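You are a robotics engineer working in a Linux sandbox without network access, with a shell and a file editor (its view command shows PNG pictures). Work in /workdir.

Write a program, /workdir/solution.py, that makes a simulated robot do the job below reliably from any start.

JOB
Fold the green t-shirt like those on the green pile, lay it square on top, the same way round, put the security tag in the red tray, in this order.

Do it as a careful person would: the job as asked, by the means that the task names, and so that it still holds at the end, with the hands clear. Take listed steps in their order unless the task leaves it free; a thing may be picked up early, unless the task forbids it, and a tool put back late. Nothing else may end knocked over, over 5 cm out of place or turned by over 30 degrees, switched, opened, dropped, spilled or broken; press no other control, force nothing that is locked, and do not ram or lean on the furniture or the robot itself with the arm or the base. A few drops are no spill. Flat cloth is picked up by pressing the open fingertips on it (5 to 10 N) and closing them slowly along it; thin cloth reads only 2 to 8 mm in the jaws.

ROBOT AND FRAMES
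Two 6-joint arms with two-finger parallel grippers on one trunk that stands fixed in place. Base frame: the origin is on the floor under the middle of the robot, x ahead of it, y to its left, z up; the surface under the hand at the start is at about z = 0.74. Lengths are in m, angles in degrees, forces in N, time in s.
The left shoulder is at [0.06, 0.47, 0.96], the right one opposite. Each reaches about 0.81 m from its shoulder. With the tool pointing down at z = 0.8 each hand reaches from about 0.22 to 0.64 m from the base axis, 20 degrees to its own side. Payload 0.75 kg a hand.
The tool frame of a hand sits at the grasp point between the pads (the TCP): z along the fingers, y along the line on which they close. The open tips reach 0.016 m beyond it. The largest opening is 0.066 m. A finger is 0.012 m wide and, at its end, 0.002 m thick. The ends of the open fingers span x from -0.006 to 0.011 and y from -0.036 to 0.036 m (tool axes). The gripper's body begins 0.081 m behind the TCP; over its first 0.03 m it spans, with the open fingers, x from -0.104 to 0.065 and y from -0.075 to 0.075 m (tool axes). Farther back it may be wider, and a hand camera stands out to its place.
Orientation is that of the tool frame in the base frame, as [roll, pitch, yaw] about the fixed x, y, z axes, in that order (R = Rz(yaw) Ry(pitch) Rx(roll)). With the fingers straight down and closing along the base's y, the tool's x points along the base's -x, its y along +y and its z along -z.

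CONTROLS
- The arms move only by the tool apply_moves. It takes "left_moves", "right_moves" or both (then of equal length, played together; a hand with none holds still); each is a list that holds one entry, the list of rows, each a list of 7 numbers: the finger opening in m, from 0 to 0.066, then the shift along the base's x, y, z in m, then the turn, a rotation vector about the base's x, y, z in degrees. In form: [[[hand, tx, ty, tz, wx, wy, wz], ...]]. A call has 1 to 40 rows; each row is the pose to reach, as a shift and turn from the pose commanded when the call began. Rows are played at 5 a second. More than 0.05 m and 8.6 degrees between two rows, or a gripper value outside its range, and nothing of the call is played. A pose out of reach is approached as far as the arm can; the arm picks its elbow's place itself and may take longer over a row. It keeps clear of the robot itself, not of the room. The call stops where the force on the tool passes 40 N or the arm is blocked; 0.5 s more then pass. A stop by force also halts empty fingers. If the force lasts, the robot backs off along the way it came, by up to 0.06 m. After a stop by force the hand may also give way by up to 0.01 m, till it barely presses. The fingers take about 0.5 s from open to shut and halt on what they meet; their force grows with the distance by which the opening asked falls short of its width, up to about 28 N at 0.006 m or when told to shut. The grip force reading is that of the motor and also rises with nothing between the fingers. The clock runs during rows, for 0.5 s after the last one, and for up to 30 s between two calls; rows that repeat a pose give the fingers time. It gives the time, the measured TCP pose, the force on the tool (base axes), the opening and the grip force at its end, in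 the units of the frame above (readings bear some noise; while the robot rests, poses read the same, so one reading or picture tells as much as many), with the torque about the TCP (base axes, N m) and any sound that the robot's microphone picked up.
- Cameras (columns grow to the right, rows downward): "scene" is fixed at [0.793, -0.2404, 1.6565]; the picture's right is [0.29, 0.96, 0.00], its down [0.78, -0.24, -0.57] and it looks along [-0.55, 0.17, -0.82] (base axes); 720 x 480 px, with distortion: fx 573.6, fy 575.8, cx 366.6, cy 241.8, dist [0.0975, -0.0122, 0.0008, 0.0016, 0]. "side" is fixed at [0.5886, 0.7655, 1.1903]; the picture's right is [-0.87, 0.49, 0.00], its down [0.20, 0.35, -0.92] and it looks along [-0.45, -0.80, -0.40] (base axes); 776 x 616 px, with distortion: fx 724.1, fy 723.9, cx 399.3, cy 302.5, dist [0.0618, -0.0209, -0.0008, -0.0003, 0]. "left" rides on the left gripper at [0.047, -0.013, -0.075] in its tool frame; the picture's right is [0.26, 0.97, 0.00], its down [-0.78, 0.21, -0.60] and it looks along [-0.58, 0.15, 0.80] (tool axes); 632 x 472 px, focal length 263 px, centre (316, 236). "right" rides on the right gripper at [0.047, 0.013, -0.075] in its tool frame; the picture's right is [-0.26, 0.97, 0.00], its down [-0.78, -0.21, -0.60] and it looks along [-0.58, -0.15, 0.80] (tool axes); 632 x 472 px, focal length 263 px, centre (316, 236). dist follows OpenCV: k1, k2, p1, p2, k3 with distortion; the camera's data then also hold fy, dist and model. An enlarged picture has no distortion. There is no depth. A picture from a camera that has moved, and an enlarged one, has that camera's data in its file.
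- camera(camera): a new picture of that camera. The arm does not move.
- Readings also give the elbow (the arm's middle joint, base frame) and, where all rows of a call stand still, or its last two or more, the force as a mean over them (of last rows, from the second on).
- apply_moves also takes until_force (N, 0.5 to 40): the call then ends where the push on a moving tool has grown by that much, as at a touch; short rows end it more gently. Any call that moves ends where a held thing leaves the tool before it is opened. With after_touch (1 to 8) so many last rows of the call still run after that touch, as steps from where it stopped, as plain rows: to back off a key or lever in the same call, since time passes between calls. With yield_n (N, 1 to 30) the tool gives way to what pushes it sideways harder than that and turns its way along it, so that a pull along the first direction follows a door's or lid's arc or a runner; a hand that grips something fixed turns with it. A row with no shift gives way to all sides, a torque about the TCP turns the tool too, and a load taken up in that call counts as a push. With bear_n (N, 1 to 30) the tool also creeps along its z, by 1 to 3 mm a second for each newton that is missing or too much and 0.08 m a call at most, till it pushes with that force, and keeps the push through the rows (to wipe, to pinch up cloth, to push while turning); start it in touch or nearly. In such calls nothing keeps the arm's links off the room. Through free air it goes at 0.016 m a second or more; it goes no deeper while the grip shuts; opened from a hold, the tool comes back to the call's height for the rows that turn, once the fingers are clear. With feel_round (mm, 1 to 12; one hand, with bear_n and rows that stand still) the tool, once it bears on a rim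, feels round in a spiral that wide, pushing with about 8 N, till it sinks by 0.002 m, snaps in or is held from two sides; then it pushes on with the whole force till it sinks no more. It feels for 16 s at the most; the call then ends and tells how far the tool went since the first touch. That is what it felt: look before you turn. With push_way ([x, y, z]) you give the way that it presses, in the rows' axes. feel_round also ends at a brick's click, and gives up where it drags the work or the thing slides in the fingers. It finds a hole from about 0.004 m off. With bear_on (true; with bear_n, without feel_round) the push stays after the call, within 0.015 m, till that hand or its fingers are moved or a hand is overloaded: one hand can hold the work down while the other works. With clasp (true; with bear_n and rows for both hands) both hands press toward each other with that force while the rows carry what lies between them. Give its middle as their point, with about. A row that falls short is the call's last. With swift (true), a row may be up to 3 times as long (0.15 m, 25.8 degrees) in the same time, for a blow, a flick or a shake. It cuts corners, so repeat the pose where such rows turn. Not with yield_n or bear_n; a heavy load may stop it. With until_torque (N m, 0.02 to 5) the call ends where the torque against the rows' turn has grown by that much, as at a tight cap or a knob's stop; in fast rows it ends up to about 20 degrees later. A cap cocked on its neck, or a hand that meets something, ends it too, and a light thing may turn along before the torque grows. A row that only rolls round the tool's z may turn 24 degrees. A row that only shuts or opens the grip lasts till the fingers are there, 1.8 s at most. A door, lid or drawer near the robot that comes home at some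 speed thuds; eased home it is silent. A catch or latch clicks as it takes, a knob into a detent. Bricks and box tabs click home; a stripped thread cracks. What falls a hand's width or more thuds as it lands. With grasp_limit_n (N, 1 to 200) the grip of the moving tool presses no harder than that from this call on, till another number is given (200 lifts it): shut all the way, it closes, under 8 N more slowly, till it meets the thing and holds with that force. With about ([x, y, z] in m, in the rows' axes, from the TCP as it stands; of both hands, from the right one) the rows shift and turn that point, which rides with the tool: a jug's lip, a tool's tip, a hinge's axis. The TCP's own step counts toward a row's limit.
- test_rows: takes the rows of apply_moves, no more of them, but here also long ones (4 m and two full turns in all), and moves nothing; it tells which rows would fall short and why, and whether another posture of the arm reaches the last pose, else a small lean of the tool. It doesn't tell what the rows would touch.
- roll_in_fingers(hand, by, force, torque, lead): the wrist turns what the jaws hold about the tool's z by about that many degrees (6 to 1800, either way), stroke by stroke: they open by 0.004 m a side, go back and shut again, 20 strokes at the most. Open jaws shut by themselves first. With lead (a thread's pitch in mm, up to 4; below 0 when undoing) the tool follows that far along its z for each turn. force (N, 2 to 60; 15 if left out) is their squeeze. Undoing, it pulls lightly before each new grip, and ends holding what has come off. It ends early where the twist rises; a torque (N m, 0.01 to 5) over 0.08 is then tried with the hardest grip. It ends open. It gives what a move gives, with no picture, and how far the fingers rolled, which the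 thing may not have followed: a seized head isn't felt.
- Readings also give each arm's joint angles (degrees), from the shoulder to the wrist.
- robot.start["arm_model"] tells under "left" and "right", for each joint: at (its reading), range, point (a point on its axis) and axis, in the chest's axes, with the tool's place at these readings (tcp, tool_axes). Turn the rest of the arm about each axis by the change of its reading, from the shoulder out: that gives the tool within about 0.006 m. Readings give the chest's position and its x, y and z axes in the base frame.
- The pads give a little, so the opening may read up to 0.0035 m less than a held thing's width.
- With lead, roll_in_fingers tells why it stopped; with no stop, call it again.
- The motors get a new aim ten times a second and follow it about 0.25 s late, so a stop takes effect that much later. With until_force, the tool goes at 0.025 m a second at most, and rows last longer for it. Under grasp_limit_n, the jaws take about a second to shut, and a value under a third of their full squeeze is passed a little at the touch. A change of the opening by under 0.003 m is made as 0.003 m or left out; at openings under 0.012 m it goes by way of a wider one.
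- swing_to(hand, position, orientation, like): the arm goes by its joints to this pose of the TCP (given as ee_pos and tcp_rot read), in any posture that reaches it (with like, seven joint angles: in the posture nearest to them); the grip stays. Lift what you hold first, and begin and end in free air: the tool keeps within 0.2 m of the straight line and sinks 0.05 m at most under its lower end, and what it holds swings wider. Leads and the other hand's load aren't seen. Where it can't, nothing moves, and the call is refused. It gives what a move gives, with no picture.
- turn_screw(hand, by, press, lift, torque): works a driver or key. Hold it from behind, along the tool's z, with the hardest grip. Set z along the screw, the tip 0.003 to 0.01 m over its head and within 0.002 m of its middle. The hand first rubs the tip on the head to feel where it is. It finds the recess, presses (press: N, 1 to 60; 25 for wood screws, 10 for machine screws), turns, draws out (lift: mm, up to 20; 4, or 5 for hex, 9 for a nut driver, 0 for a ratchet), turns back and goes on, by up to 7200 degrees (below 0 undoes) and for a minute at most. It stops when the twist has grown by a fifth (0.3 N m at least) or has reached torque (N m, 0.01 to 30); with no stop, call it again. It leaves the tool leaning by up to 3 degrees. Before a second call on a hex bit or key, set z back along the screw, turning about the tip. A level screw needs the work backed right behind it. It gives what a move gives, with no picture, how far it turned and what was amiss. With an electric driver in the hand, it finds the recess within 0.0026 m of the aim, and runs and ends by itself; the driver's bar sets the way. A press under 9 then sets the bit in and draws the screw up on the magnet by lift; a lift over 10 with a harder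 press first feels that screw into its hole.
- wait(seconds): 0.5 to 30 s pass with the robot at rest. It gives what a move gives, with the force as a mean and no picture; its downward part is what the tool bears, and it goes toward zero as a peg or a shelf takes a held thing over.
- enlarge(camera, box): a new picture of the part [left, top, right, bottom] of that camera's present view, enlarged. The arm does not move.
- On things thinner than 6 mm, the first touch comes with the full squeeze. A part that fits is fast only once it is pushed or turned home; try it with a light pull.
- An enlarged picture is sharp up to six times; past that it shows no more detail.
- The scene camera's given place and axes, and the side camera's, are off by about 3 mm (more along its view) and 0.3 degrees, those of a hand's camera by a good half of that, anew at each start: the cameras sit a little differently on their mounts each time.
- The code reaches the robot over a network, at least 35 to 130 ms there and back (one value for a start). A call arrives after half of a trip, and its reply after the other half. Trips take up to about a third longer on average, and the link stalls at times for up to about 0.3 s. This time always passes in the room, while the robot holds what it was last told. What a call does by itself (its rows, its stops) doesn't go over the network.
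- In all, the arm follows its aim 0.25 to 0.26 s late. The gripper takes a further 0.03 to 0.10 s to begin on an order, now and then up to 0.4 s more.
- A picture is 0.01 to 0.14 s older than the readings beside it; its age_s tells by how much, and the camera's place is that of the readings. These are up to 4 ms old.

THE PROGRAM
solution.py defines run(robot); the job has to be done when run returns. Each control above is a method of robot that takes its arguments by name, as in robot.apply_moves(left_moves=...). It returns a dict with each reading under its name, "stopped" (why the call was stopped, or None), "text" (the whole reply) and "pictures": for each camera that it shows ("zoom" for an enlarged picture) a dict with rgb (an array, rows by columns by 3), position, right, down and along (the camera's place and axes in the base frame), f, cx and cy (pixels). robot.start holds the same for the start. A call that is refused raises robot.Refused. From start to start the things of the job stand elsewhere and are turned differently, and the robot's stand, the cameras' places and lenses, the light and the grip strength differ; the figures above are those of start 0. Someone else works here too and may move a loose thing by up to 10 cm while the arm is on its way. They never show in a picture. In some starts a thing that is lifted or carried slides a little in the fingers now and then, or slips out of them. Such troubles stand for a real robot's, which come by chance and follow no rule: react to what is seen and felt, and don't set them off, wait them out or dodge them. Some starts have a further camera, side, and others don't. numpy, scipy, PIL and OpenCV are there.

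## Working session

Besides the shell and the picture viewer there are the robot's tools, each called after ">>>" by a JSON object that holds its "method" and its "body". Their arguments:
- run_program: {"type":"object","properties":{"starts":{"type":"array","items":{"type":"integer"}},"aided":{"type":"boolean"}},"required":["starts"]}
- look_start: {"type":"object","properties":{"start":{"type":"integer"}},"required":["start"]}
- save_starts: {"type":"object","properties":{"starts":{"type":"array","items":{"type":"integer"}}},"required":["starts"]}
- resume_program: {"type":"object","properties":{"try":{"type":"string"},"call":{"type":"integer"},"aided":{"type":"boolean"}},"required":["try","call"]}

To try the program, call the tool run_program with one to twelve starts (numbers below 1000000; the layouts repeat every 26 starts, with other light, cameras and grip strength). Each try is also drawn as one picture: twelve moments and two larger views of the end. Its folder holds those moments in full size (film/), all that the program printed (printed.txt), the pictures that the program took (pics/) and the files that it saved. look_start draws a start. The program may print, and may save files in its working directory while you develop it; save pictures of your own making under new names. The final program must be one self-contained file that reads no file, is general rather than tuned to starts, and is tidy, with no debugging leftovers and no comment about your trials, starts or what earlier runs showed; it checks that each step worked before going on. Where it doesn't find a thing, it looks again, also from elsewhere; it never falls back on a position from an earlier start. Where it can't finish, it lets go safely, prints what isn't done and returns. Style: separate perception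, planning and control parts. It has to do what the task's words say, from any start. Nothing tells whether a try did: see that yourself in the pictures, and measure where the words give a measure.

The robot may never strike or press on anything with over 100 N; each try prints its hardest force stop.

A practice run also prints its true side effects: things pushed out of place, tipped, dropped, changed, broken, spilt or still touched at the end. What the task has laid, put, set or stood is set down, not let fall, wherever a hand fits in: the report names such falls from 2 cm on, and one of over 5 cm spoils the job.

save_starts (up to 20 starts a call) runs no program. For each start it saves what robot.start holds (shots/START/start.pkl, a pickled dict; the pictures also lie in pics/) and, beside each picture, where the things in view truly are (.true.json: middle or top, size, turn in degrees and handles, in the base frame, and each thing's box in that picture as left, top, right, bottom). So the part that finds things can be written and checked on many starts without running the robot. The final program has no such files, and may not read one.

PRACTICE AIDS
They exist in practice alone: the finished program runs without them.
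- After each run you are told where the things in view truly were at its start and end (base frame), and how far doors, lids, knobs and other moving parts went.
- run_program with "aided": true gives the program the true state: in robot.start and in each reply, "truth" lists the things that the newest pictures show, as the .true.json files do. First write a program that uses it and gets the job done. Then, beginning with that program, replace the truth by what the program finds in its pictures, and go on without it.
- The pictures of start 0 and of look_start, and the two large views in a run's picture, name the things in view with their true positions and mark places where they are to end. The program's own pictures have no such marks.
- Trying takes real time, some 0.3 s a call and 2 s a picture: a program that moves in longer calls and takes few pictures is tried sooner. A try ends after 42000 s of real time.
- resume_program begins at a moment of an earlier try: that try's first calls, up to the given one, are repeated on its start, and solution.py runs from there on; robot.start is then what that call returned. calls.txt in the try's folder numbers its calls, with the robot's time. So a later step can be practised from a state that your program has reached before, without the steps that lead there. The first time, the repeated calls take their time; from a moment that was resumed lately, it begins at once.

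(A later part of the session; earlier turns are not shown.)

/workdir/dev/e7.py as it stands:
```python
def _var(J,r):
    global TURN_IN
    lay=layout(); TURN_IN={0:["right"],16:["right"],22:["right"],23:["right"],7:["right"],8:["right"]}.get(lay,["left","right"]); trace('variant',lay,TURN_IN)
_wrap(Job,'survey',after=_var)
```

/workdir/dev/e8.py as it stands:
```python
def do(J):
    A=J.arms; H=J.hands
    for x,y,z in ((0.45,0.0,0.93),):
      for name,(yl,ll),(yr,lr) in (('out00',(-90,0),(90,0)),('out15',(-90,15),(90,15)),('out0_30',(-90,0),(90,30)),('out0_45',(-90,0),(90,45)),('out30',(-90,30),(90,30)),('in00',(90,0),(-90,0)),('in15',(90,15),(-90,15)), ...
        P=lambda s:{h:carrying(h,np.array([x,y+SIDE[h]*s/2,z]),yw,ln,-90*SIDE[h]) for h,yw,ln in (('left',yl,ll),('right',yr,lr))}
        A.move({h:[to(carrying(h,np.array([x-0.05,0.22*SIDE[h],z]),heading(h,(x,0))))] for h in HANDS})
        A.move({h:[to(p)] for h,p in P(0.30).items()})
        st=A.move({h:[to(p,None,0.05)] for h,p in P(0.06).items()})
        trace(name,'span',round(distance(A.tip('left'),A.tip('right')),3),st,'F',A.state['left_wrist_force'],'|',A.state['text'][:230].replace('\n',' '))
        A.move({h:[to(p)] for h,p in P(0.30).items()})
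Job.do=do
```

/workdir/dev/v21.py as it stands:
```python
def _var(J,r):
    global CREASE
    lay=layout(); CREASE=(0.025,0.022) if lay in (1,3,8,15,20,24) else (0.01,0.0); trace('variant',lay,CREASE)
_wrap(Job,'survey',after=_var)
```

View /workdir/view/a.png

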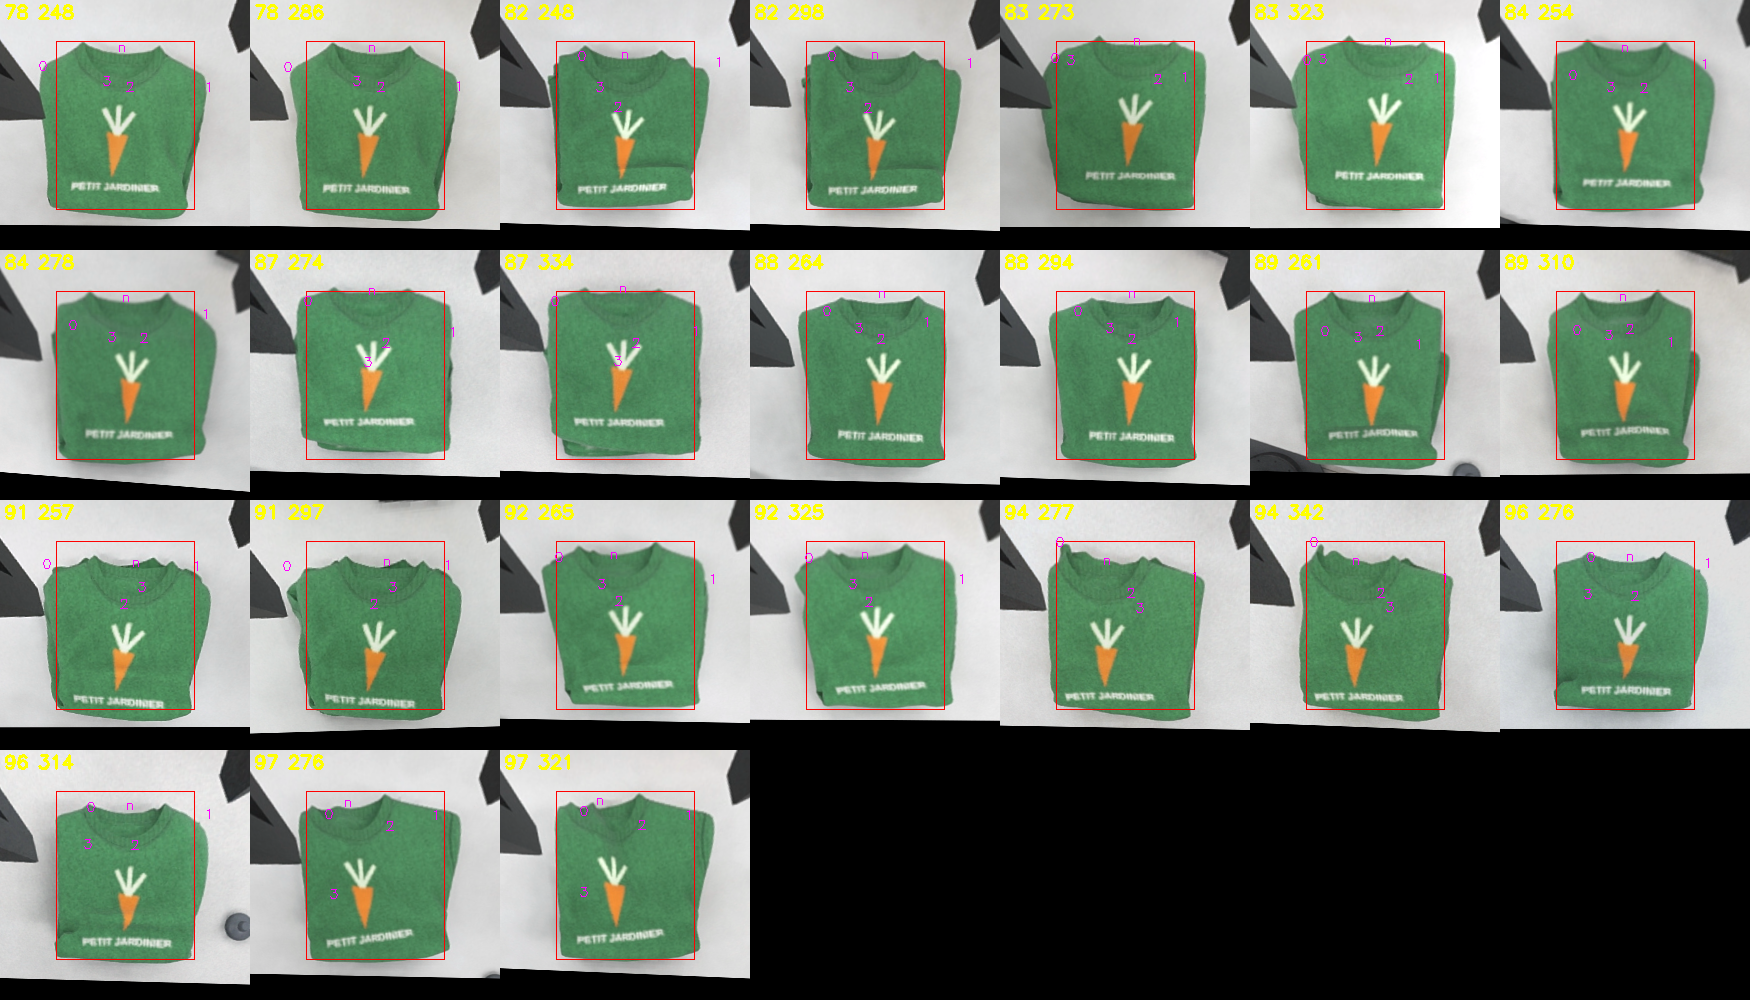

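```bash
cd /workdir && ls . dev old tools | head -120; for f in dev/e*.py dev/t*.py; do echo "== $f: $(grep -iE '^\s*(#|\"\"\")' $f | head -3 | cut -c1-160)"; done; sed -n 1,75p src/a_geometry.py
```

```text
.:
dev
old
pics
runs
shots
solution.py
src
start0
tools
trace.txt
view

dev:
base0.py
dbg.py
e6.py
e7.py
e8.py
hooks.py
resume.py
state.py
t1.py
top.py
v21.py
v22.py
x1.py

old:
src009
src010
src011
src013
src020
src021

tools:
build.py
camerr.py
ed.py
fitcal.py
hang.py
hemw.py
judge.py
lay.py
layouts.pkl
lib.py
mock.py
mont.py
onpile.py
plain.py
pushsim.py
res.py
res_show.py
seq.py
show.py
tagways.py
== dev/e6.py: 
== dev/e7.py: 
== dev/e8.py: 
== dev/t1.py: 
== dev/top.py:     """The plane at height z seen from above, each cell from the view that shows it best."""
"""Fold the green t-shirt, lay it on the green pile, put the security tag in the red tray."""
from collections import namedtuple
from itertools import product

import cv2
import numpy as np
from scipy import ndimage
from scipy.optimize import least_squares, minimize
from scipy.spatial.transform import Rotation

# ======================================================================
# Geometry and kinematics
# ======================================================================

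HANDS = ("left", "right")
SIDE = {"left": 1.0, "right": -1.0}
OTHER = {"left": "right", "right": "left"}
SHOULDER = {hand: np.array([0.06, 0.47 * SIDE[hand], 0.96]) for hand in HANDS}
UPPER_ARM, FOREARM, WRIST = 0.30594, 0.3, 0.2
UPPER_ARM_BEND = 11.31
JOINT_LOW = np.array([-170.0, -100.0, 14.0, -170.0, -100.0, -170.0])
JOINT_HIGH = np.array([170.0, 68.0, 170.0, 170.0, 122.0, 170.0])
FINGERS_DOWN = np.diag([-1.0, 1.0, -1.0])
TIP = 0.016                 # the fingertips reach this far beyond the TCP
OPEN = 0.066
TABLE_Z = 0.74
UP = np.array([0.0, 0.0, 1.0])

Pose = namedtuple("Pose", "p R")


class Trouble(Exception):
    """A step did not work."""


def rot_z(degrees):
    c, s = np.cos(np.radians(degrees)), np.sin(np.radians(degrees))
    return np.array([[c, -s, 0.0], [s, c, 0.0], [0.0, 0.0, 1.0]])


def rot_y(degrees):
    c, s = np.cos(np.radians(degrees)), np.sin(np.radians(degrees))
    return np.array([[c, 0.0, s], [0.0, 1.0, 0.0], [-s, 0.0, c]])


def turn_matrix(vector):
    """The rotation of a rotation vector in degrees."""
    return cv2.Rodrigues(np.radians(np.asarray(vector, float)))[0]


def turn_vector(matrix):
    return Rotation.from_matrix(matrix).as_rotvec(degrees=True)


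def wrap(degrees):
    return (degrees + 180.0) % 360.0 - 180.0


def bearing(vector):
    return np.degrees(np.arctan2(vector[1], vector[0]))


def direction(degrees):
    return np.array([np.cos(np.radians(degrees)), np.sin(np.radians(degrees))])


def unit(vector):
    return vector / (np.linalg.norm(vector) + 1e-12)


def across(vector):
    """The plane vector a quarter turn to the left."""
    return np.array([-vector[1], vector[0]])

grep: warning: stray \ before "
grep: warning: stray \ before "
grep: warning: stray \ before "
grep: warning: stray \ before "
grep: warning: stray \ before "
grep: warning: stray \ before "
grep: warning: stray \ before "
grep: warning: stray \ before "
grep: warning: stray \ before "
grep: warning: stray \ before "
grep: warning: stray \ before "
grep: warning: stray \ before "
grep: warning: stray \ before "
grep: warning: stray \ before "
grep: warning: stray \ before "
```

```bash
cd /workdir && cat src/d_control.py
```

```text
# ======================================================================
# Control: the arms and the cameras
# ======================================================================

Step = namedtuple("Step", "p R grip speed", defaults=(None, None, None, 0.24))
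ROW_TIME = 0.2


class Arms:
    """Moves the hands to true poses and keeps track of what they were last told."""

    def __init__(self, robot, calibration):
        self.robot, self.calibration = robot, calibration
        self.state = robot.start
        self.aim = {hand: self.read(hand) for hand in HANDS}
        self.wish = dict(self.aim)
        self.grip = {hand: OPEN for hand in HANDS}

    def read(self, hand):
        turn = Rotation.from_euler("xyz", self.state[hand + "_tcp_rot"], degrees=True)
        return Pose(np.array(self.state[hand + "_ee_pos"]), turn.as_matrix())

    def pose(self, hand):
        return self.calibration.arms[hand].true(self.read(hand))

    def goal(self, hand):
        return self.calibration.arms[hand].true(self.aim[hand])

    def tip(self, hand):
        pose = self.pose(hand)
        return pose.p + TIP * pose.R[:, 2]

    def width(self, hand):
        return self.state[hand + "_width"]

    def rows(self, steps):
        """Read-frame poses and openings, row by row, for lists of steps that the hands take together."""
        poses = {hand: self.goal(hand) for hand in steps}
        rows = {hand: [] for hand in steps}
        for together in zip(*steps.values()):
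            count, legs = 1, {}
            for hand, step in zip(steps, together):
                start = poses[hand]
                end = Pose(start.p if step.p is None else np.asarray(step.p, float),
                           start.R if step.R is None else step.R)
                turn = turn_vector(end.R @ start.R.T)
                count = max(count, distance(end.p, start.p) / (step.speed * ROW_TIME), np.linalg.norm(turn) / 7.8)
                legs[hand], poses[hand] = (start, end.p - start.p, turn), end
                if step.grip is not None:
                    self.grip[hand] = step.grip
            count = int(np.ceil(count - 1e-6))
            for hand, (start, shift, turn) in legs.items():
                for part in np.arange(1, count + 1) / count:
                    pose = Pose(start.p + shift * part, turn_matrix(turn * part) @ start.R)
                    rows[hand].append((self.calibration.arms[hand].read(pose), self.grip[hand]))
        return self.spaced(rows)

    def spaced(self, rows):
        """The same rows, with more between those that lie too far apart."""
        result = {hand: [] for hand in rows}
        last = {hand: self.aim[hand] for hand in rows}
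        for together in zip(*rows.values()):
            legs = {hand: (pose.p - last[hand].p, turn_vector(pose.R @ last[hand].R.T), grip)
                    for hand, (pose, grip) in zip(rows, together)}
            count = max(int(max(np.linalg.norm(shift) / 0.0498, np.linalg.norm(turn) / 8.5)) + 1
                        for shift, turn, _ in legs.values())
            for hand, (shift, turn, grip) in legs.items():
                result[hand] += [(Pose(last[hand].p + shift * part, turn_matrix(turn * part) @ last[hand].R), grip)
                                 for part in np.arange(1, count + 1) / count]
                last[hand] = result[hand][-1][0]
        return result

    def move(self, steps, **options):
        """Plays {hand: [Step, ...]}; returns why it stopped, or None."""
        rows = self.rows(steps)
        self.wish.update({hand: rows[hand][-1][0] for hand in rows})
        for first in range(0, len(next(iter(rows.values()))), 40):
            moves = {hand + "_moves": [[[float(grip), *map(float, pose.p - self.aim[hand].p),
                                         *map(float, turn_vector(pose.R @ self.aim[hand].R.T))]
                                        for pose, grip in rows[hand][first:first + 40]]] for hand in rows}
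            self.state = self.robot.apply_moves(**moves, **options)
            self.aim.update({hand: rows[hand][first:first + 40][-1][0] for hand in rows})
            stopped = self.state["stopped"]
            for hand in rows:
                self.take_up(hand, 1.0 if stopped or "bear_n" in options else 0.0 if "short by" in self.state["text"] else 0.4)
            if stopped:
                return stopped
        return None

    def miss(self, hand):
        return distance(self.wish[hand].p, self.read(hand).p)

    def correct(self, hands):
        """Takes out what some hands have come to rest short of their last poses."""
        for hand in hands:
            self.take_up(hand, 1.0)
        return self.move({hand: [to(self.calibration.arms[hand].true(self.wish[hand])), Step()] for hand in hands})

    def take_up(self, hand, share):
        """Moves the pose that a hand is believed to be told toward the one that it reads."""
        aim, read = self.aim[hand], self.read(hand)
        self.aim[hand] = Pose(aim.p + share * (read.p - aim.p),
                              turn_matrix(share * turn_vector(read.R @ aim.R.T)) @ aim.R)

    def force(self, hand):
        return float(np.linalg.norm(self.state[hand + "_wrist_force"]))


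class Eyes:
    """Takes pictures and gives them their true camera poses."""

    def __init__(self, robot, arms, calibration):
        self.robot, self.arms, self.calibration = robot, arms, calibration
        self.fixed = [name for name in ("scene", "side") if name in robot.start["pictures"]]
        self.fingers = {}

    def view(self, name):
        picture = self.robot.camera(camera=name)["pictures"][name]
        view = View(name, picture, self.arms.read(name) if name in HANDS else None)
        view.pose = self.calibration.camera(view)
        if name in self.fingers:
            view.hide(self.fingers[name])
        return view

    def learn_fingers(self, views):
        """The open fingers are what stays dark in all pictures of a hand's camera."""
        for hand in HANDS:
            own = [view for view in views if view.name == hand]
            dark = np.max([view.image.max(2) for view in own], axis=0) < 0.45
            self.fingers[hand] = grown(opened(dark, 2), 4)
            for view in own:
                view.hide(self.fingers[hand])


def to(pose, grip=None, speed=0.24):
    return Step(pose.p, pose.R, grip, speed)


class Hands:
    """What the hands do with things: look at them, pinch, carry and let go."""

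    SAFE_Z = TABLE_Z + 0.14

    def __init__(self, arms, eyes):
        self.arms, self.eyes = arms, eyes
        self.yaw = {hand: 0.0 for hand in HANDS}
        self.holding = set()

    def must(self, steps, **options):
        stopped = self.arms.move(steps, **options)
        if stopped:
            raise Trouble(stopped)
        if "bear_n" not in options and self.settle(steps, 0.045) > 0.06:
            raise Trouble("a hand fell short of its pose")

    def settle(self, hands, within=0.002):
        """Corrects hands that rest farther than so much off their poses and press on nothing; returns the miss left."""
        for _ in range(2):
            off = [hand for hand in hands if self.arms.miss(hand) > within and self.arms.force(hand) < 22.0]
            stopped = off and self.arms.correct(off)
            if stopped:
                raise Trouble(stopped)
        return max(self.arms.miss(hand) for hand in hands)

    def place(self, hand, pose):
        """Takes a hand exactly to a pose."""
        self.must({hand: [to(pose, None, 0.12), Step()]})
        self.settle([hand])

    def travel(self, poses, grip=OPEN):
        """Takes empty hands to poses, rising clear of the table's things first."""
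        steps = {}
        for hand, pose in poses.items():
            now = self.arms.goal(hand)
            tip = now.p + TIP * now.R[:, 2]
            clear = raised(hand, now, self.SAFE_Z - tip[2]) if tip[2] < self.SAFE_Z - 0.01 else now
            opening = grip[hand] if isinstance(grip, dict) else grip
            steps[hand] = [to(clear), to(halfway(hand, clear, pose), opening), to(pose)]
        self.must(steps)

    def resting(self, hand):
        return carrying(hand, np.array([0.33, 0.4 * SIDE[hand], 1.06]), 0.0)

    def idle(self):
        """The resting poses of the hands that hold no cloth."""
        return {hand: self.resting(hand) for hand in HANDS if hand not in self.holding}

    def views(self, holds):
        """Pictures from hands that stand as some Holds say."""
        return self.views_from({hand: carrying(hand, drawn_in(hand, hold.tip, 0.62), *hold[1:]) for hand, hold in holds.items()})

    def views_from(self, poses):
        self.travel({**self.idle(), **poses})
        return [self.eyes.view(hand) for hand in poses]

    def hover(self, pinches, opening):
        """Brings hands over their spots while an idle hand gets out of the way; returns what they see."""
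        poses = self.idle()
        for pinch in pinches:
            poses[pinch.hand] = carrying(pinch.hand, pinch.spot + 0.1 * UP, pinch.yaw, pinch.lean)
            self.yaw[pinch.hand] = pinch.yaw
        self.travel(poses, {hand: opening if hand in [p.hand for p in pinches] else OPEN for hand in poses})
        self.settle([pinch.hand for pinch in pinches], 0.012)
        return [self.eyes.view(pinch.hand) for pinch in pinches]

    def pinch(self, pinches, opening):
        """Presses the open fingertips on cloth and closes them slowly along it; lets go again unless all hold."""
        self.must({p.hand: [to(tip_pose(p.spot + height * UP, tool(p.yaw, p.lean)), None, speed)
                            for height, speed in ((0.035, 0.2), (0.003, 0.1))] for p in pinches})
        stopped = self.arms.move({p.hand: [Step(grip=part * opening) for part in (1, 1, 0.75, 0.5, 0.25, 0, 0)] for p in pinches},
                                 bear_n=6, push_way=[0, 0, -1])
        hands = {p.hand for p in pinches}
        self.holding |= hands
        if not stopped and min(self.arms.width(hand) for hand in hands) > 0.001:
            return True
        self.release(opening=opening, hands=hands)
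        return False

    def check_hold(self):
        for hand in self.holding:
            if self.arms.width(hand) < 0.001:
                raise Trouble(f"the {hand} hand holds no cloth")

    def carry(self, paths, speed=0.24, **options):
        """Moves holding hands through lists of Holds, or of points for their fingertips."""
        steps = {hand: [] for hand in paths}
        for hand, path in paths.items():
            for hold in path:
                hold = hold if isinstance(hold, Hold) else Hold(hold)
                self.yaw[hand] = self.yaw[hand] if hold.yaw is None else hold.yaw
                steps[hand].append(to(carrying(hand, np.asarray(hold.tip, float), self.yaw[hand], *hold[2:]), None, speed))
        self.must(steps, **options)
        self.check_hold()

    def release(self, away=(0.0, 0.0), opening=0.026, hands=None):
        """Opens holding hands and draws them off the cloth."""
        hands = hands or self.holding
        self.holding = self.holding - hands
        self.must({hand: [Step(grip=opening), Step(), Step(self.arms.goal(hand).p + at(away, 0.012), speed=0.1),
                          to(raised(hand, self.arms.goal(hand), 0.1, away))] for hand in hands})

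    def let_go(self):
        """After trouble: lowers over the table what the hands may still hold, opens them and lifts them clear."""
        tips = {hand: self.arms.tip(hand) for hand in self.holding if self.arms.width(hand) > 0.001}
        lowered = {hand: [to(carrying(hand, at(np.maximum(tip[:2], [0.42, -1.0]), STACK_TOP), self.yaw[hand]))]
                   for hand, tip in tips.items() if tip[2] > STACK_TOP + 0.02}
        if lowered:
            self.arms.move(lowered)
        self.holding = set()
        self.arms.move({hand: [Step(grip=0.056), Step(), to(raised(hand, self.arms.goal(hand), 0.05))] for hand in HANDS},
                       grasp_limit_n=200)

    def slide(self, start, end, z, turn=0.0):
        """Presses the open fingertips on a soft thing of height z and slides and turns it on the table."""
        hand, poses = pressing(np.asarray(start[:2]), np.asarray(end[:2]), z, turn)
        self.travel({**self.idle(), hand: raised(hand, poses[0], 0.1)})
        self.must({hand: [to(raised(hand, poses[0], 0.03)), to(poses[0], None, 0.08)]})
        self.must({hand: [Step()] * 3 + [to(pose, None, 0.1) for pose in poses[1:]] + [Step()]},
                  bear_n=4, push_way=[0, 0, -1])
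        self.must({hand: [to(raised(hand, self.arms.goal(hand), height), None, 0.15) for height in (0.03, 0.1)]})

    def push(self, hand, poses):
        """Lowers the open hand beside a thing, takes it through some poses and lifts it out."""
        self.travel({**self.idle(), hand: raised(hand, poses[0], 0.13)})
        self.must({hand: [to(raised(hand, poses[0], 0.1))]})
        self.place(hand, poses[0])
        self.must({hand: [to(pose, None, 0.07) for pose in poses[1:-1]] + [Step(), to(poses[-1], None, 0.1),
                                                                           to(raised(hand, poses[-1], 0.13), None, 0.15)]})

    def grasp(self, hand, hold, least):
        """Lowers the open hand about a rigid thing, closes it gently and checks that it holds it."""
        self.place(hand, carrying(hand, *hold))
        self.yaw[hand] = hold.yaw
        self.must({hand: [Step(grip=0.0), Step()]}, grasp_limit_n=15)
        if self.arms.width(hand) < least:
            raise Trouble(f"the {hand} hand closed on nothing")

    def bring(self, hand, holds, speed=0.15):
        """Carries a rigid thing through some Holds and checks that it is still held."""
        width = self.arms.width(hand)
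        self.place(hand, carrying(hand, *holds[0]))
        self.must({hand: [to(carrying(hand, *hold), None, speed) for hold in holds[1:]]})
        if self.arms.width(hand) < min(0.5 * width, width - 0.001):
            raise Trouble(f"the {hand} hand lost what it held")

    def set_down(self, hand, hold, opening):
        """Lowers a rigid thing until it stands, opens the hand and lifts it off."""
        self.must({hand: [to(carrying(hand, *hold), None, 0.08), Step()]})
        self.must({hand: [Step()] * 3}, bear_n=1, push_way=[0, 0, -1])
        self.must({hand: [Step(grip=opening), Step(), to(raised(hand, self.arms.goal(hand), 0.06), None, 0.15)]},
                  grasp_limit_n=200)
```

```bash
cd /workdir; wc dev/e6.py dev/e7.py dev/e8.py dev/x1.py dev/base0.py; grep -n "^def \|^    def " dev/e6.py dev/e7.py dev/e8.py dev/x1.py dev/v21.py | cut -c1-120; sed -n 1,45p src/b_vision.py
```

```text
   80   211  5079 dev/e6.py
    4     8   224 dev/e7.py
   11    41   914 dev/e8.py
   21   156  1433 dev/x1.py
   93   347  5082 dev/base0.py
  209   763 12732 total
dev/e6.py:1:def box_of(cloth,yaw):
dev/e6.py:4:def edge_v(cloth,frame,u,side):
dev/e6.py:6:def edge_u(cloth,frame,v,way):
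dev/e6.py:8:def half(J,cloth,frame,top,ahead):
dev/e6.py:27:def pile_look(J,tag):
dev/e6.py:32:def side_drag(J,cloth,f,size,over):
dev/e6.py:45:def line_ends(J,cloth):
dev/e6.py:51:def truth_pile(tag): trace(tag,[(np.round(t['centre'],3),t['yaw']) for t in SPY.truth if t['name']=='folded
dev/e6.py:52:def push_tests(J):
dev/e6.py:54:    def see(tag):
dev/e6.py:69:def do(J):
dev/e7.py:1:def _var(J,r):
dev/e8.py:1:def do(J):
dev/x1.py:1:def experiment(J,package,size):
dev/v21.py:1:def _var(J,r):


# ======================================================================
# Perception: pictures and maps of the table
# ======================================================================

UNKNOWN, PLAIN, GREEN, RED, ORANGE, BLUE, GREY = range(7)
CELL = 0.002
MAP_ORIGIN = np.array([0.08, -0.9])
MAP_SHAPE = (470, 860)


def disc(radius):
    return cv2.getStructuringElement(cv2.MORPH_ELLIPSE, (2 * int(radius) + 1,) * 2)


def grown(mask, radius):
    return cv2.dilate(mask.astype(np.uint8), disc(radius)) > 0


def opened(mask, radius):
    return cv2.morphologyEx(mask.astype(np.uint8), cv2.MORPH_OPEN, disc(radius)) > 0


def closed(mask, radius):
    return cv2.morphologyEx(mask.astype(np.uint8), cv2.MORPH_CLOSE, disc(radius)) > 0


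def blobs(mask, least):
    """The connected parts of a mask with at least so many pixels, the largest first."""
    count, labels, stats, _ = cv2.connectedComponentsWithStats(mask.astype(np.uint8))
    order = sorted(range(1, count), key=lambda i: -stats[i, cv2.CC_STAT_AREA])
    return [labels == i for i in order if stats[i, cv2.CC_STAT_AREA] >= least]


def round_part(mask):
    """The thickest part of a mask, without the tails that shadows add to it."""
    mask = ndimage.binary_fill_holes(closed(mask, 2))
    thick = blobs(opened(mask, 0.7 * cv2.distanceTransform(mask.astype(np.uint8), cv2.DIST_L2, 5).max()), 1)
    return thick[0] if thick else mask


def colour_classes(image):
    """Classes of the pixels of an image that is scaled so that the table reads 1."""
    r, g, b = image.transpose(2, 0, 1)
```

```bash
cd /workdir && python3 tools/onpile.py 021 first 250 && cp view/a.png view/b.png; cat tools/seq.py | head -30; sed -n 1,47p dev/hooks.py | cut -c1-240; ls runs/021_start75 | head -50
```

```text
"""seq.py run[,run] [w] [tags] : one row of top views per start"""
import sys; exec(open('/workdir/tools/lib.py').read())
import fnmatch
w=int(sys.argv[2]) if len(sys.argv)>2 else 170; tags=sys.argv[3].split(',') if len(sys.argv)>3 else ['*']
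rows=[]
for d in sum([bystart(f'/workdir/runs/{r}'+('' if 'start' in r else '_*')) for r in sys.argv[1].split(',')],[]):
    tr=open(d+'/trace.txt').read(); y0=float(tr.split('place [')[1].split()[1]); pl=[float(x) for x in tr.split('pile [')[1].split(']')[0].split()]; row=[]
    for f in sorted(glob.glob(d+'/m*.png')):
        tag=f.split('/')[-1][5:-4]
        if tag=='start' or not any(fnmatch.fnmatch(tag,t) for t in tags): continue
        im=cv2.imread(f); im=crop(im,pl[0]-.2,pl[0]+.2,pl[1]-.2,pl[1]+.2) if 'pile' in tag else crop(im,0.2,0.78,y0-0.29,y0+0.29)
        im=cv2.resize(im,(w,w),interpolation=cv2.INTER_AREA); cv2.putText(im,d.split('start')[-1]+' '+f.split('/')[-1][1:-4],(2,12),0,0.4,(0,0,200),1); row.append(im)
    if row: rows.append(row)
n=min(max(map(len,rows)),1900//w); out=[]
for r in rows:
    for k in range(0,len(r),n): out.append(np.hstack(r[k:k+n]+[np.zeros((w,w,3),np.uint8)]*(n-len(r[k:k+n]))))
cv2.imwrite('/workdir/view/a.png',np.vstack(out))
import traceback
def _wrap(cls,name,before=None,after=None):
    if not hasattr(cls,name): return
    f=getattr(cls,name)
    def g(self,*a,**k):
        if before: before(self,*a,**k)
        r=f(self,*a,**k)
        if after: after(self,r,*a,**k)
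        return r
    setattr(cls,name,g)
STAGE=['start']
def _stage(n): 
    def b(self,*a,**k): STAGE[0]=n; trace('==',n)
    return b
for _n,_t in (('fetch','fetch'),('stretch','stretch'),('lay_by_hem','flat'),('fold_sides','side'),('fold_half','half'),('turn_round','turn'),('lay_on_pile','drape'),('move_tray','tray'),('move_tag','tag')): _wrap(Job,_n,before=_stage(_t))
def _cl(self,r,views):
    shot(STAGE[0]+('1' if len(views)==1 else ''),views,lines=[r.outline[::3]] if r else []); state('seen',self.arms)
def truths(tag):
    if SPY.truth: trace(tag,[(t['name'][:6],np.round(t['centre'],3).tolist(),t.get('yaw')) for t in SPY.truth if 'centre' in t and t['name'] in('folded green t-shirt','red tray','security tag')])
_wrap(Job,'cloth_in',after=_cl)
_wrap(Job,'survey',after=lambda s,r: trace('cal',round(s.calibration.error,2),'edges',round(s.table.near,3),round(s.table.left,3),'place',s.table.spread,'pile',s.pile,'tray',s.tray,'tag',s.tag))
_wrap(Hands,'pinch',before=lambda s,p,*o: trace('pinch',*[f'{q.hand} {q.spot} {q.yaw:.0f} {q.lean:.0f}' for q in p]),after=lambda s,r,*a: state('pinched '+str(r),s.arms))
_wrap(Hands,'carry',after=lambda s,r,*a,**k: state('carried',s.arms))
_wrap(Hands,'slide',before=lambda s,*a: trace('slide',*a),after=lambda s,r,*a,**k: state('slid',s.arms))

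_wrap(Job,'find',after=lambda s,r,k,*a: (trace('found',k,r),truths('  true')))
_wrap(Job,'look_at_pile',after=lambda s,r: (trace('pile',s.pile,round(s.top_height,3)),truths('  true')))
LASTV=[None]
_wrap(Job,'views_of',after=lambda s,r,*a:LASTV.__setitem__(0,r))
def judge(tag):
    if not SPY.truth: return
    t=SPY.shirt(); p=[x for x in SPY.truth if x['name']=='folded green t-shirt' and 'centre' in x and x['centre'][2]>0.785]
    if p:
        f=np.r_[p[0]['centre'][:2],p[0]['yaw']+90]; r=lambda q:np.round(1000*seen_from(np.array(q)[...,:2],f)).astype(int).tolist()
        trace('JUDGE',tag,'pile',f,'corners',r(t['corners']),'neck',r(t['neck']),'own',r(t['own_corners']),'top',t['top_z'],'open',t['lies_open'])
def _onpile(s,r,*a):
    shot('onpile',r,lines=[rectangle(*PILE_SIZE,s.pile)],z=PILE_TOP+0.015); judge(STAGE[0])
    trace('STACK',frame_in(s.top,s.pile),'collar',round(collar_offset(s.top,s.pile),3),'over',overhang(r,s.pile),'h',round(s.top_height,3))
_wrap(Job,'look_at_stack',after=_onpile)
_wrap(Job,'look_at_pile',after=lambda s,r: STAGE[0] in('back','tray','check') and s.beneath is not None and _onpile(s,r))
_wrap(Job,'square_up',before=_stage('square')); _wrap(Job,'lies_square',before=_stage('check'))
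_wrap(Hands,'push',before=lambda s,h,p:trace('push',np.round(p[0].p,3),np.round(p[-2].p,3)),after=lambda s,r,*a:state('pushed',s.arms))
_pp=pile_push
def pile_push(*a):
    r=_pp(*a); trace('pushplan',a[0],'->',r and r[0],'goal',a[1]); return r
_wrap(Cloth,'sleeve_reach',after=lambda s,r,f,side:trace('reach',side,round(r,3)))
_wrap(Arms,'correct',before=lambda s,hs:[trace('FAR',h,np.round(s.read(h).p-s.wish[h].p,3),np.round(s.wish[h].p,2)) for h in hs if s.miss(h)>0.045])
calls.txt
film
film.png
m033_start.pkl
m033_start.png
m075_fetch.pkl
m075_fetch.png
m082_fetch1.pkl
m082_fetch1.png
m095_fetch.pkl
m095_fetch.png
m108_flat.pkl
m108_flat.png
m120_side.pkl
m120_side.png
m132_side.pkl
m132_side.png
m144_side.pkl
m144_side.png
m157_half.pkl
m157_half.png
m167_turn.pkl
m167_turn.png
m177_turn.pkl
m177_turn.png
m202_onpile.pkl
m202_onpile.png
m211_onpile.pkl
m211_onpile.png
m220_onpile.pkl
m220_onpile.png
m230_onpile.pkl
m230_onpile.png
m239_onpile.pkl
m239_onpile.png
m258_onpile.pkl
m258_onpile.png
pics
printed.txt
s108_fold_sides.st
s144_fold_half.st
s157_turn_round.st
s177_lay_on_pile.st
s202_square_up.st
s211_put_back.st
solution.py
trace.txt
```

View /workdir/view/b.png

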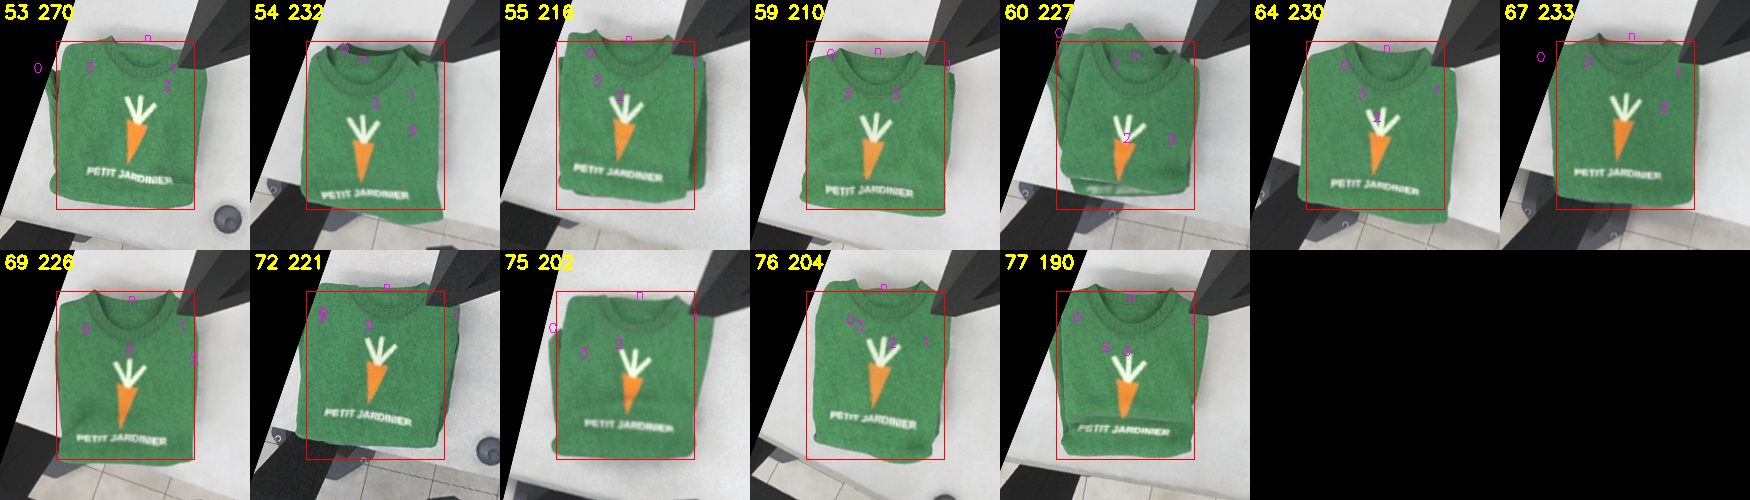

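```bash
cd /workdir && cat dev/x1.py | cut -c1-260; grep -n "^[A-Z_, ]* = " src/a_geometry.py src/b_vision.py | tail -22 | cut -c1-220; sed -n '/^HALF_SHIRT/,+3p' src/b_vision.py; python3 tools/seq.py 022 150 'side,half,turn'
```

```text
def experiment(J,package,size):
    self=J
    self.pile=np.array([0.427,-0.116,-10.0]) if self.table.near<0.3 else np.array([0.478,-0.153,14.0])
    goal=np.array([0.39,0.105 if self.table.near<0.3 else 0.085])
    self.hands.slide(package, goal, TABLE_Z + 0.012)
    package,size=self.look(goal).box(package[2])
    spots = end_spots(self.cloth, package, 0.05, 1, 0.01)
    self.take(lambda cloth: pinch_pair({hand: placed(spots[hand], package) for hand in HANDS}, package[2]), 0.044)
    middle, half = (spots["left"] + spots["right"]) / 2, (spots["left"][1] - spots["right"][1]) / 2
    length = size[0] / 2 + middle[0]
    high = PILE_TOP + length + 0.02
    lift = [(package, middle[0] - u * length, middle[1], TABLE_Z + z * length) for u, z in ((0.02, 0.2), (0.15, 0.65), (0.4, 1.0))]
    end = -PILE_SIZE[0] / 2 + 0.02
    foot = PILE_SIZE[0] / 2 + 0.04
    low = TABLE_Z + length + 0.005
    self.carry_pair(lift+[(package, middle[0] - 0.3 * length, middle[1], high),(self.pile, foot, 0.0, high),(self.pile, foot, 0.0, low)], half, 0.14); snap(J)
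    self.carry_pair([(self.pile, 0.05, 0.0, low-0.005)], half, 0.1); snap(J)
    self.carry_pair([(self.pile, -0.03, 0.0, PILE_TOP+0.1)], half, 0.1); snap(J)
    self.carry_pair([(self.pile, end+0.012, 0.0, PILE_TOP+0.04),(self.pile, end, 0.0, PILE_TOP+0.012)], half, 0.1); snap(J)
    self.hands.release(-0.012 * direction(self.pile[2]), 0.03)
    self.check_stack(); snap(J)
src/a_geometry.py:26:TABLE_Z = 0.74
src/a_geometry.py:27:UP = np.array([0.0, 0.0, 1.0])
src/a_geometry.py:122:    R = rot_z(q[0]) @ rot_y(q[1] + q[2]) @ rot_z(q[3]) @ rot_y(q[4]) @ rot_z(q[5])
src/a_geometry.py:134:    W = (rot_z(bearing(v)) @ rot_y(fore)).T @ pose.R
src/b_vision.py:7:UNKNOWN, PLAIN, GREEN, RED, ORANGE, BLUE, GREY = range(7)
src/b_vision.py:8:CELL = 0.002
src/b_vision.py:9:MAP_ORIGIN = np.array([0.08, -0.9])
src/b_vision.py:10:MAP_SHAPE = (470, 860)
src/b_vision.py:181:TRAY_SIZE = (0.14, 0.10, 0.03)
src/b_vision.py:182:TAG_RADIUS, TAG_HEIGHT = 0.023, 0.023
src/b_vision.py:183:PILE_SIZE, PILE_TOP = (0.229, 0.189), TABLE_Z + 0.062
src/b_vision.py:184:STACK_TOP = PILE_TOP + 0.032        # with the folded shirt on it
src/b_vision.py:185:PRINT_BACK = 0.045          # the orange print lies this far behind the middle of a folded shirt
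src/b_vision.py:186:HALF_FOLDED = np.array([(0.098, 0.0), (0.112, 0.045), (0.088, 0.091), (-0.114, 0.091), (-0.114, 0.0)])
src/b_vision.py:187:RIM = np.array([direction(angle) for angle in range(0, 360, 30)])
src/b_vision.py:198:SHAPES = {
src/b_vision.py:286:    ARM_SPREAD = np.r_[1.0, 1.0, 1.5, 4.0, 3.0, 3.0, [0.2] * 3, [0.002] * 3]
src/b_vision.py:287:    MOUNT_SPREAD = np.r_[[0.3] * 3, [0.003] * 3]
src/b_vision.py:433:SHIRT_LENGTH, HEM_WIDTH = 0.43, 0.314
src/b_vision.py:434:FOLD = PILE_SIZE[1] / 2
src/b_vision.py:435:HEM_MISFIT = 0.008
src/b_vision.py:436:HALF_SHIRT = np.array([(-0.014, 0.0), (-0.011, 0.028), (0.0, 0.045), (-0.012, 0.057), (-0.045, 0.13),
HALF_SHIRT = np.array([(-0.014, 0.0), (-0.011, 0.028), (0.0, 0.045), (-0.012, 0.057), (-0.045, 0.13),
                       (-0.105, 0.24), (-0.19, 0.195), (-0.188, 0.16), (-SHIRT_LENGTH, HEM_WIDTH / 2),
                       (-SHIRT_LENGTH, 0.0)])
```

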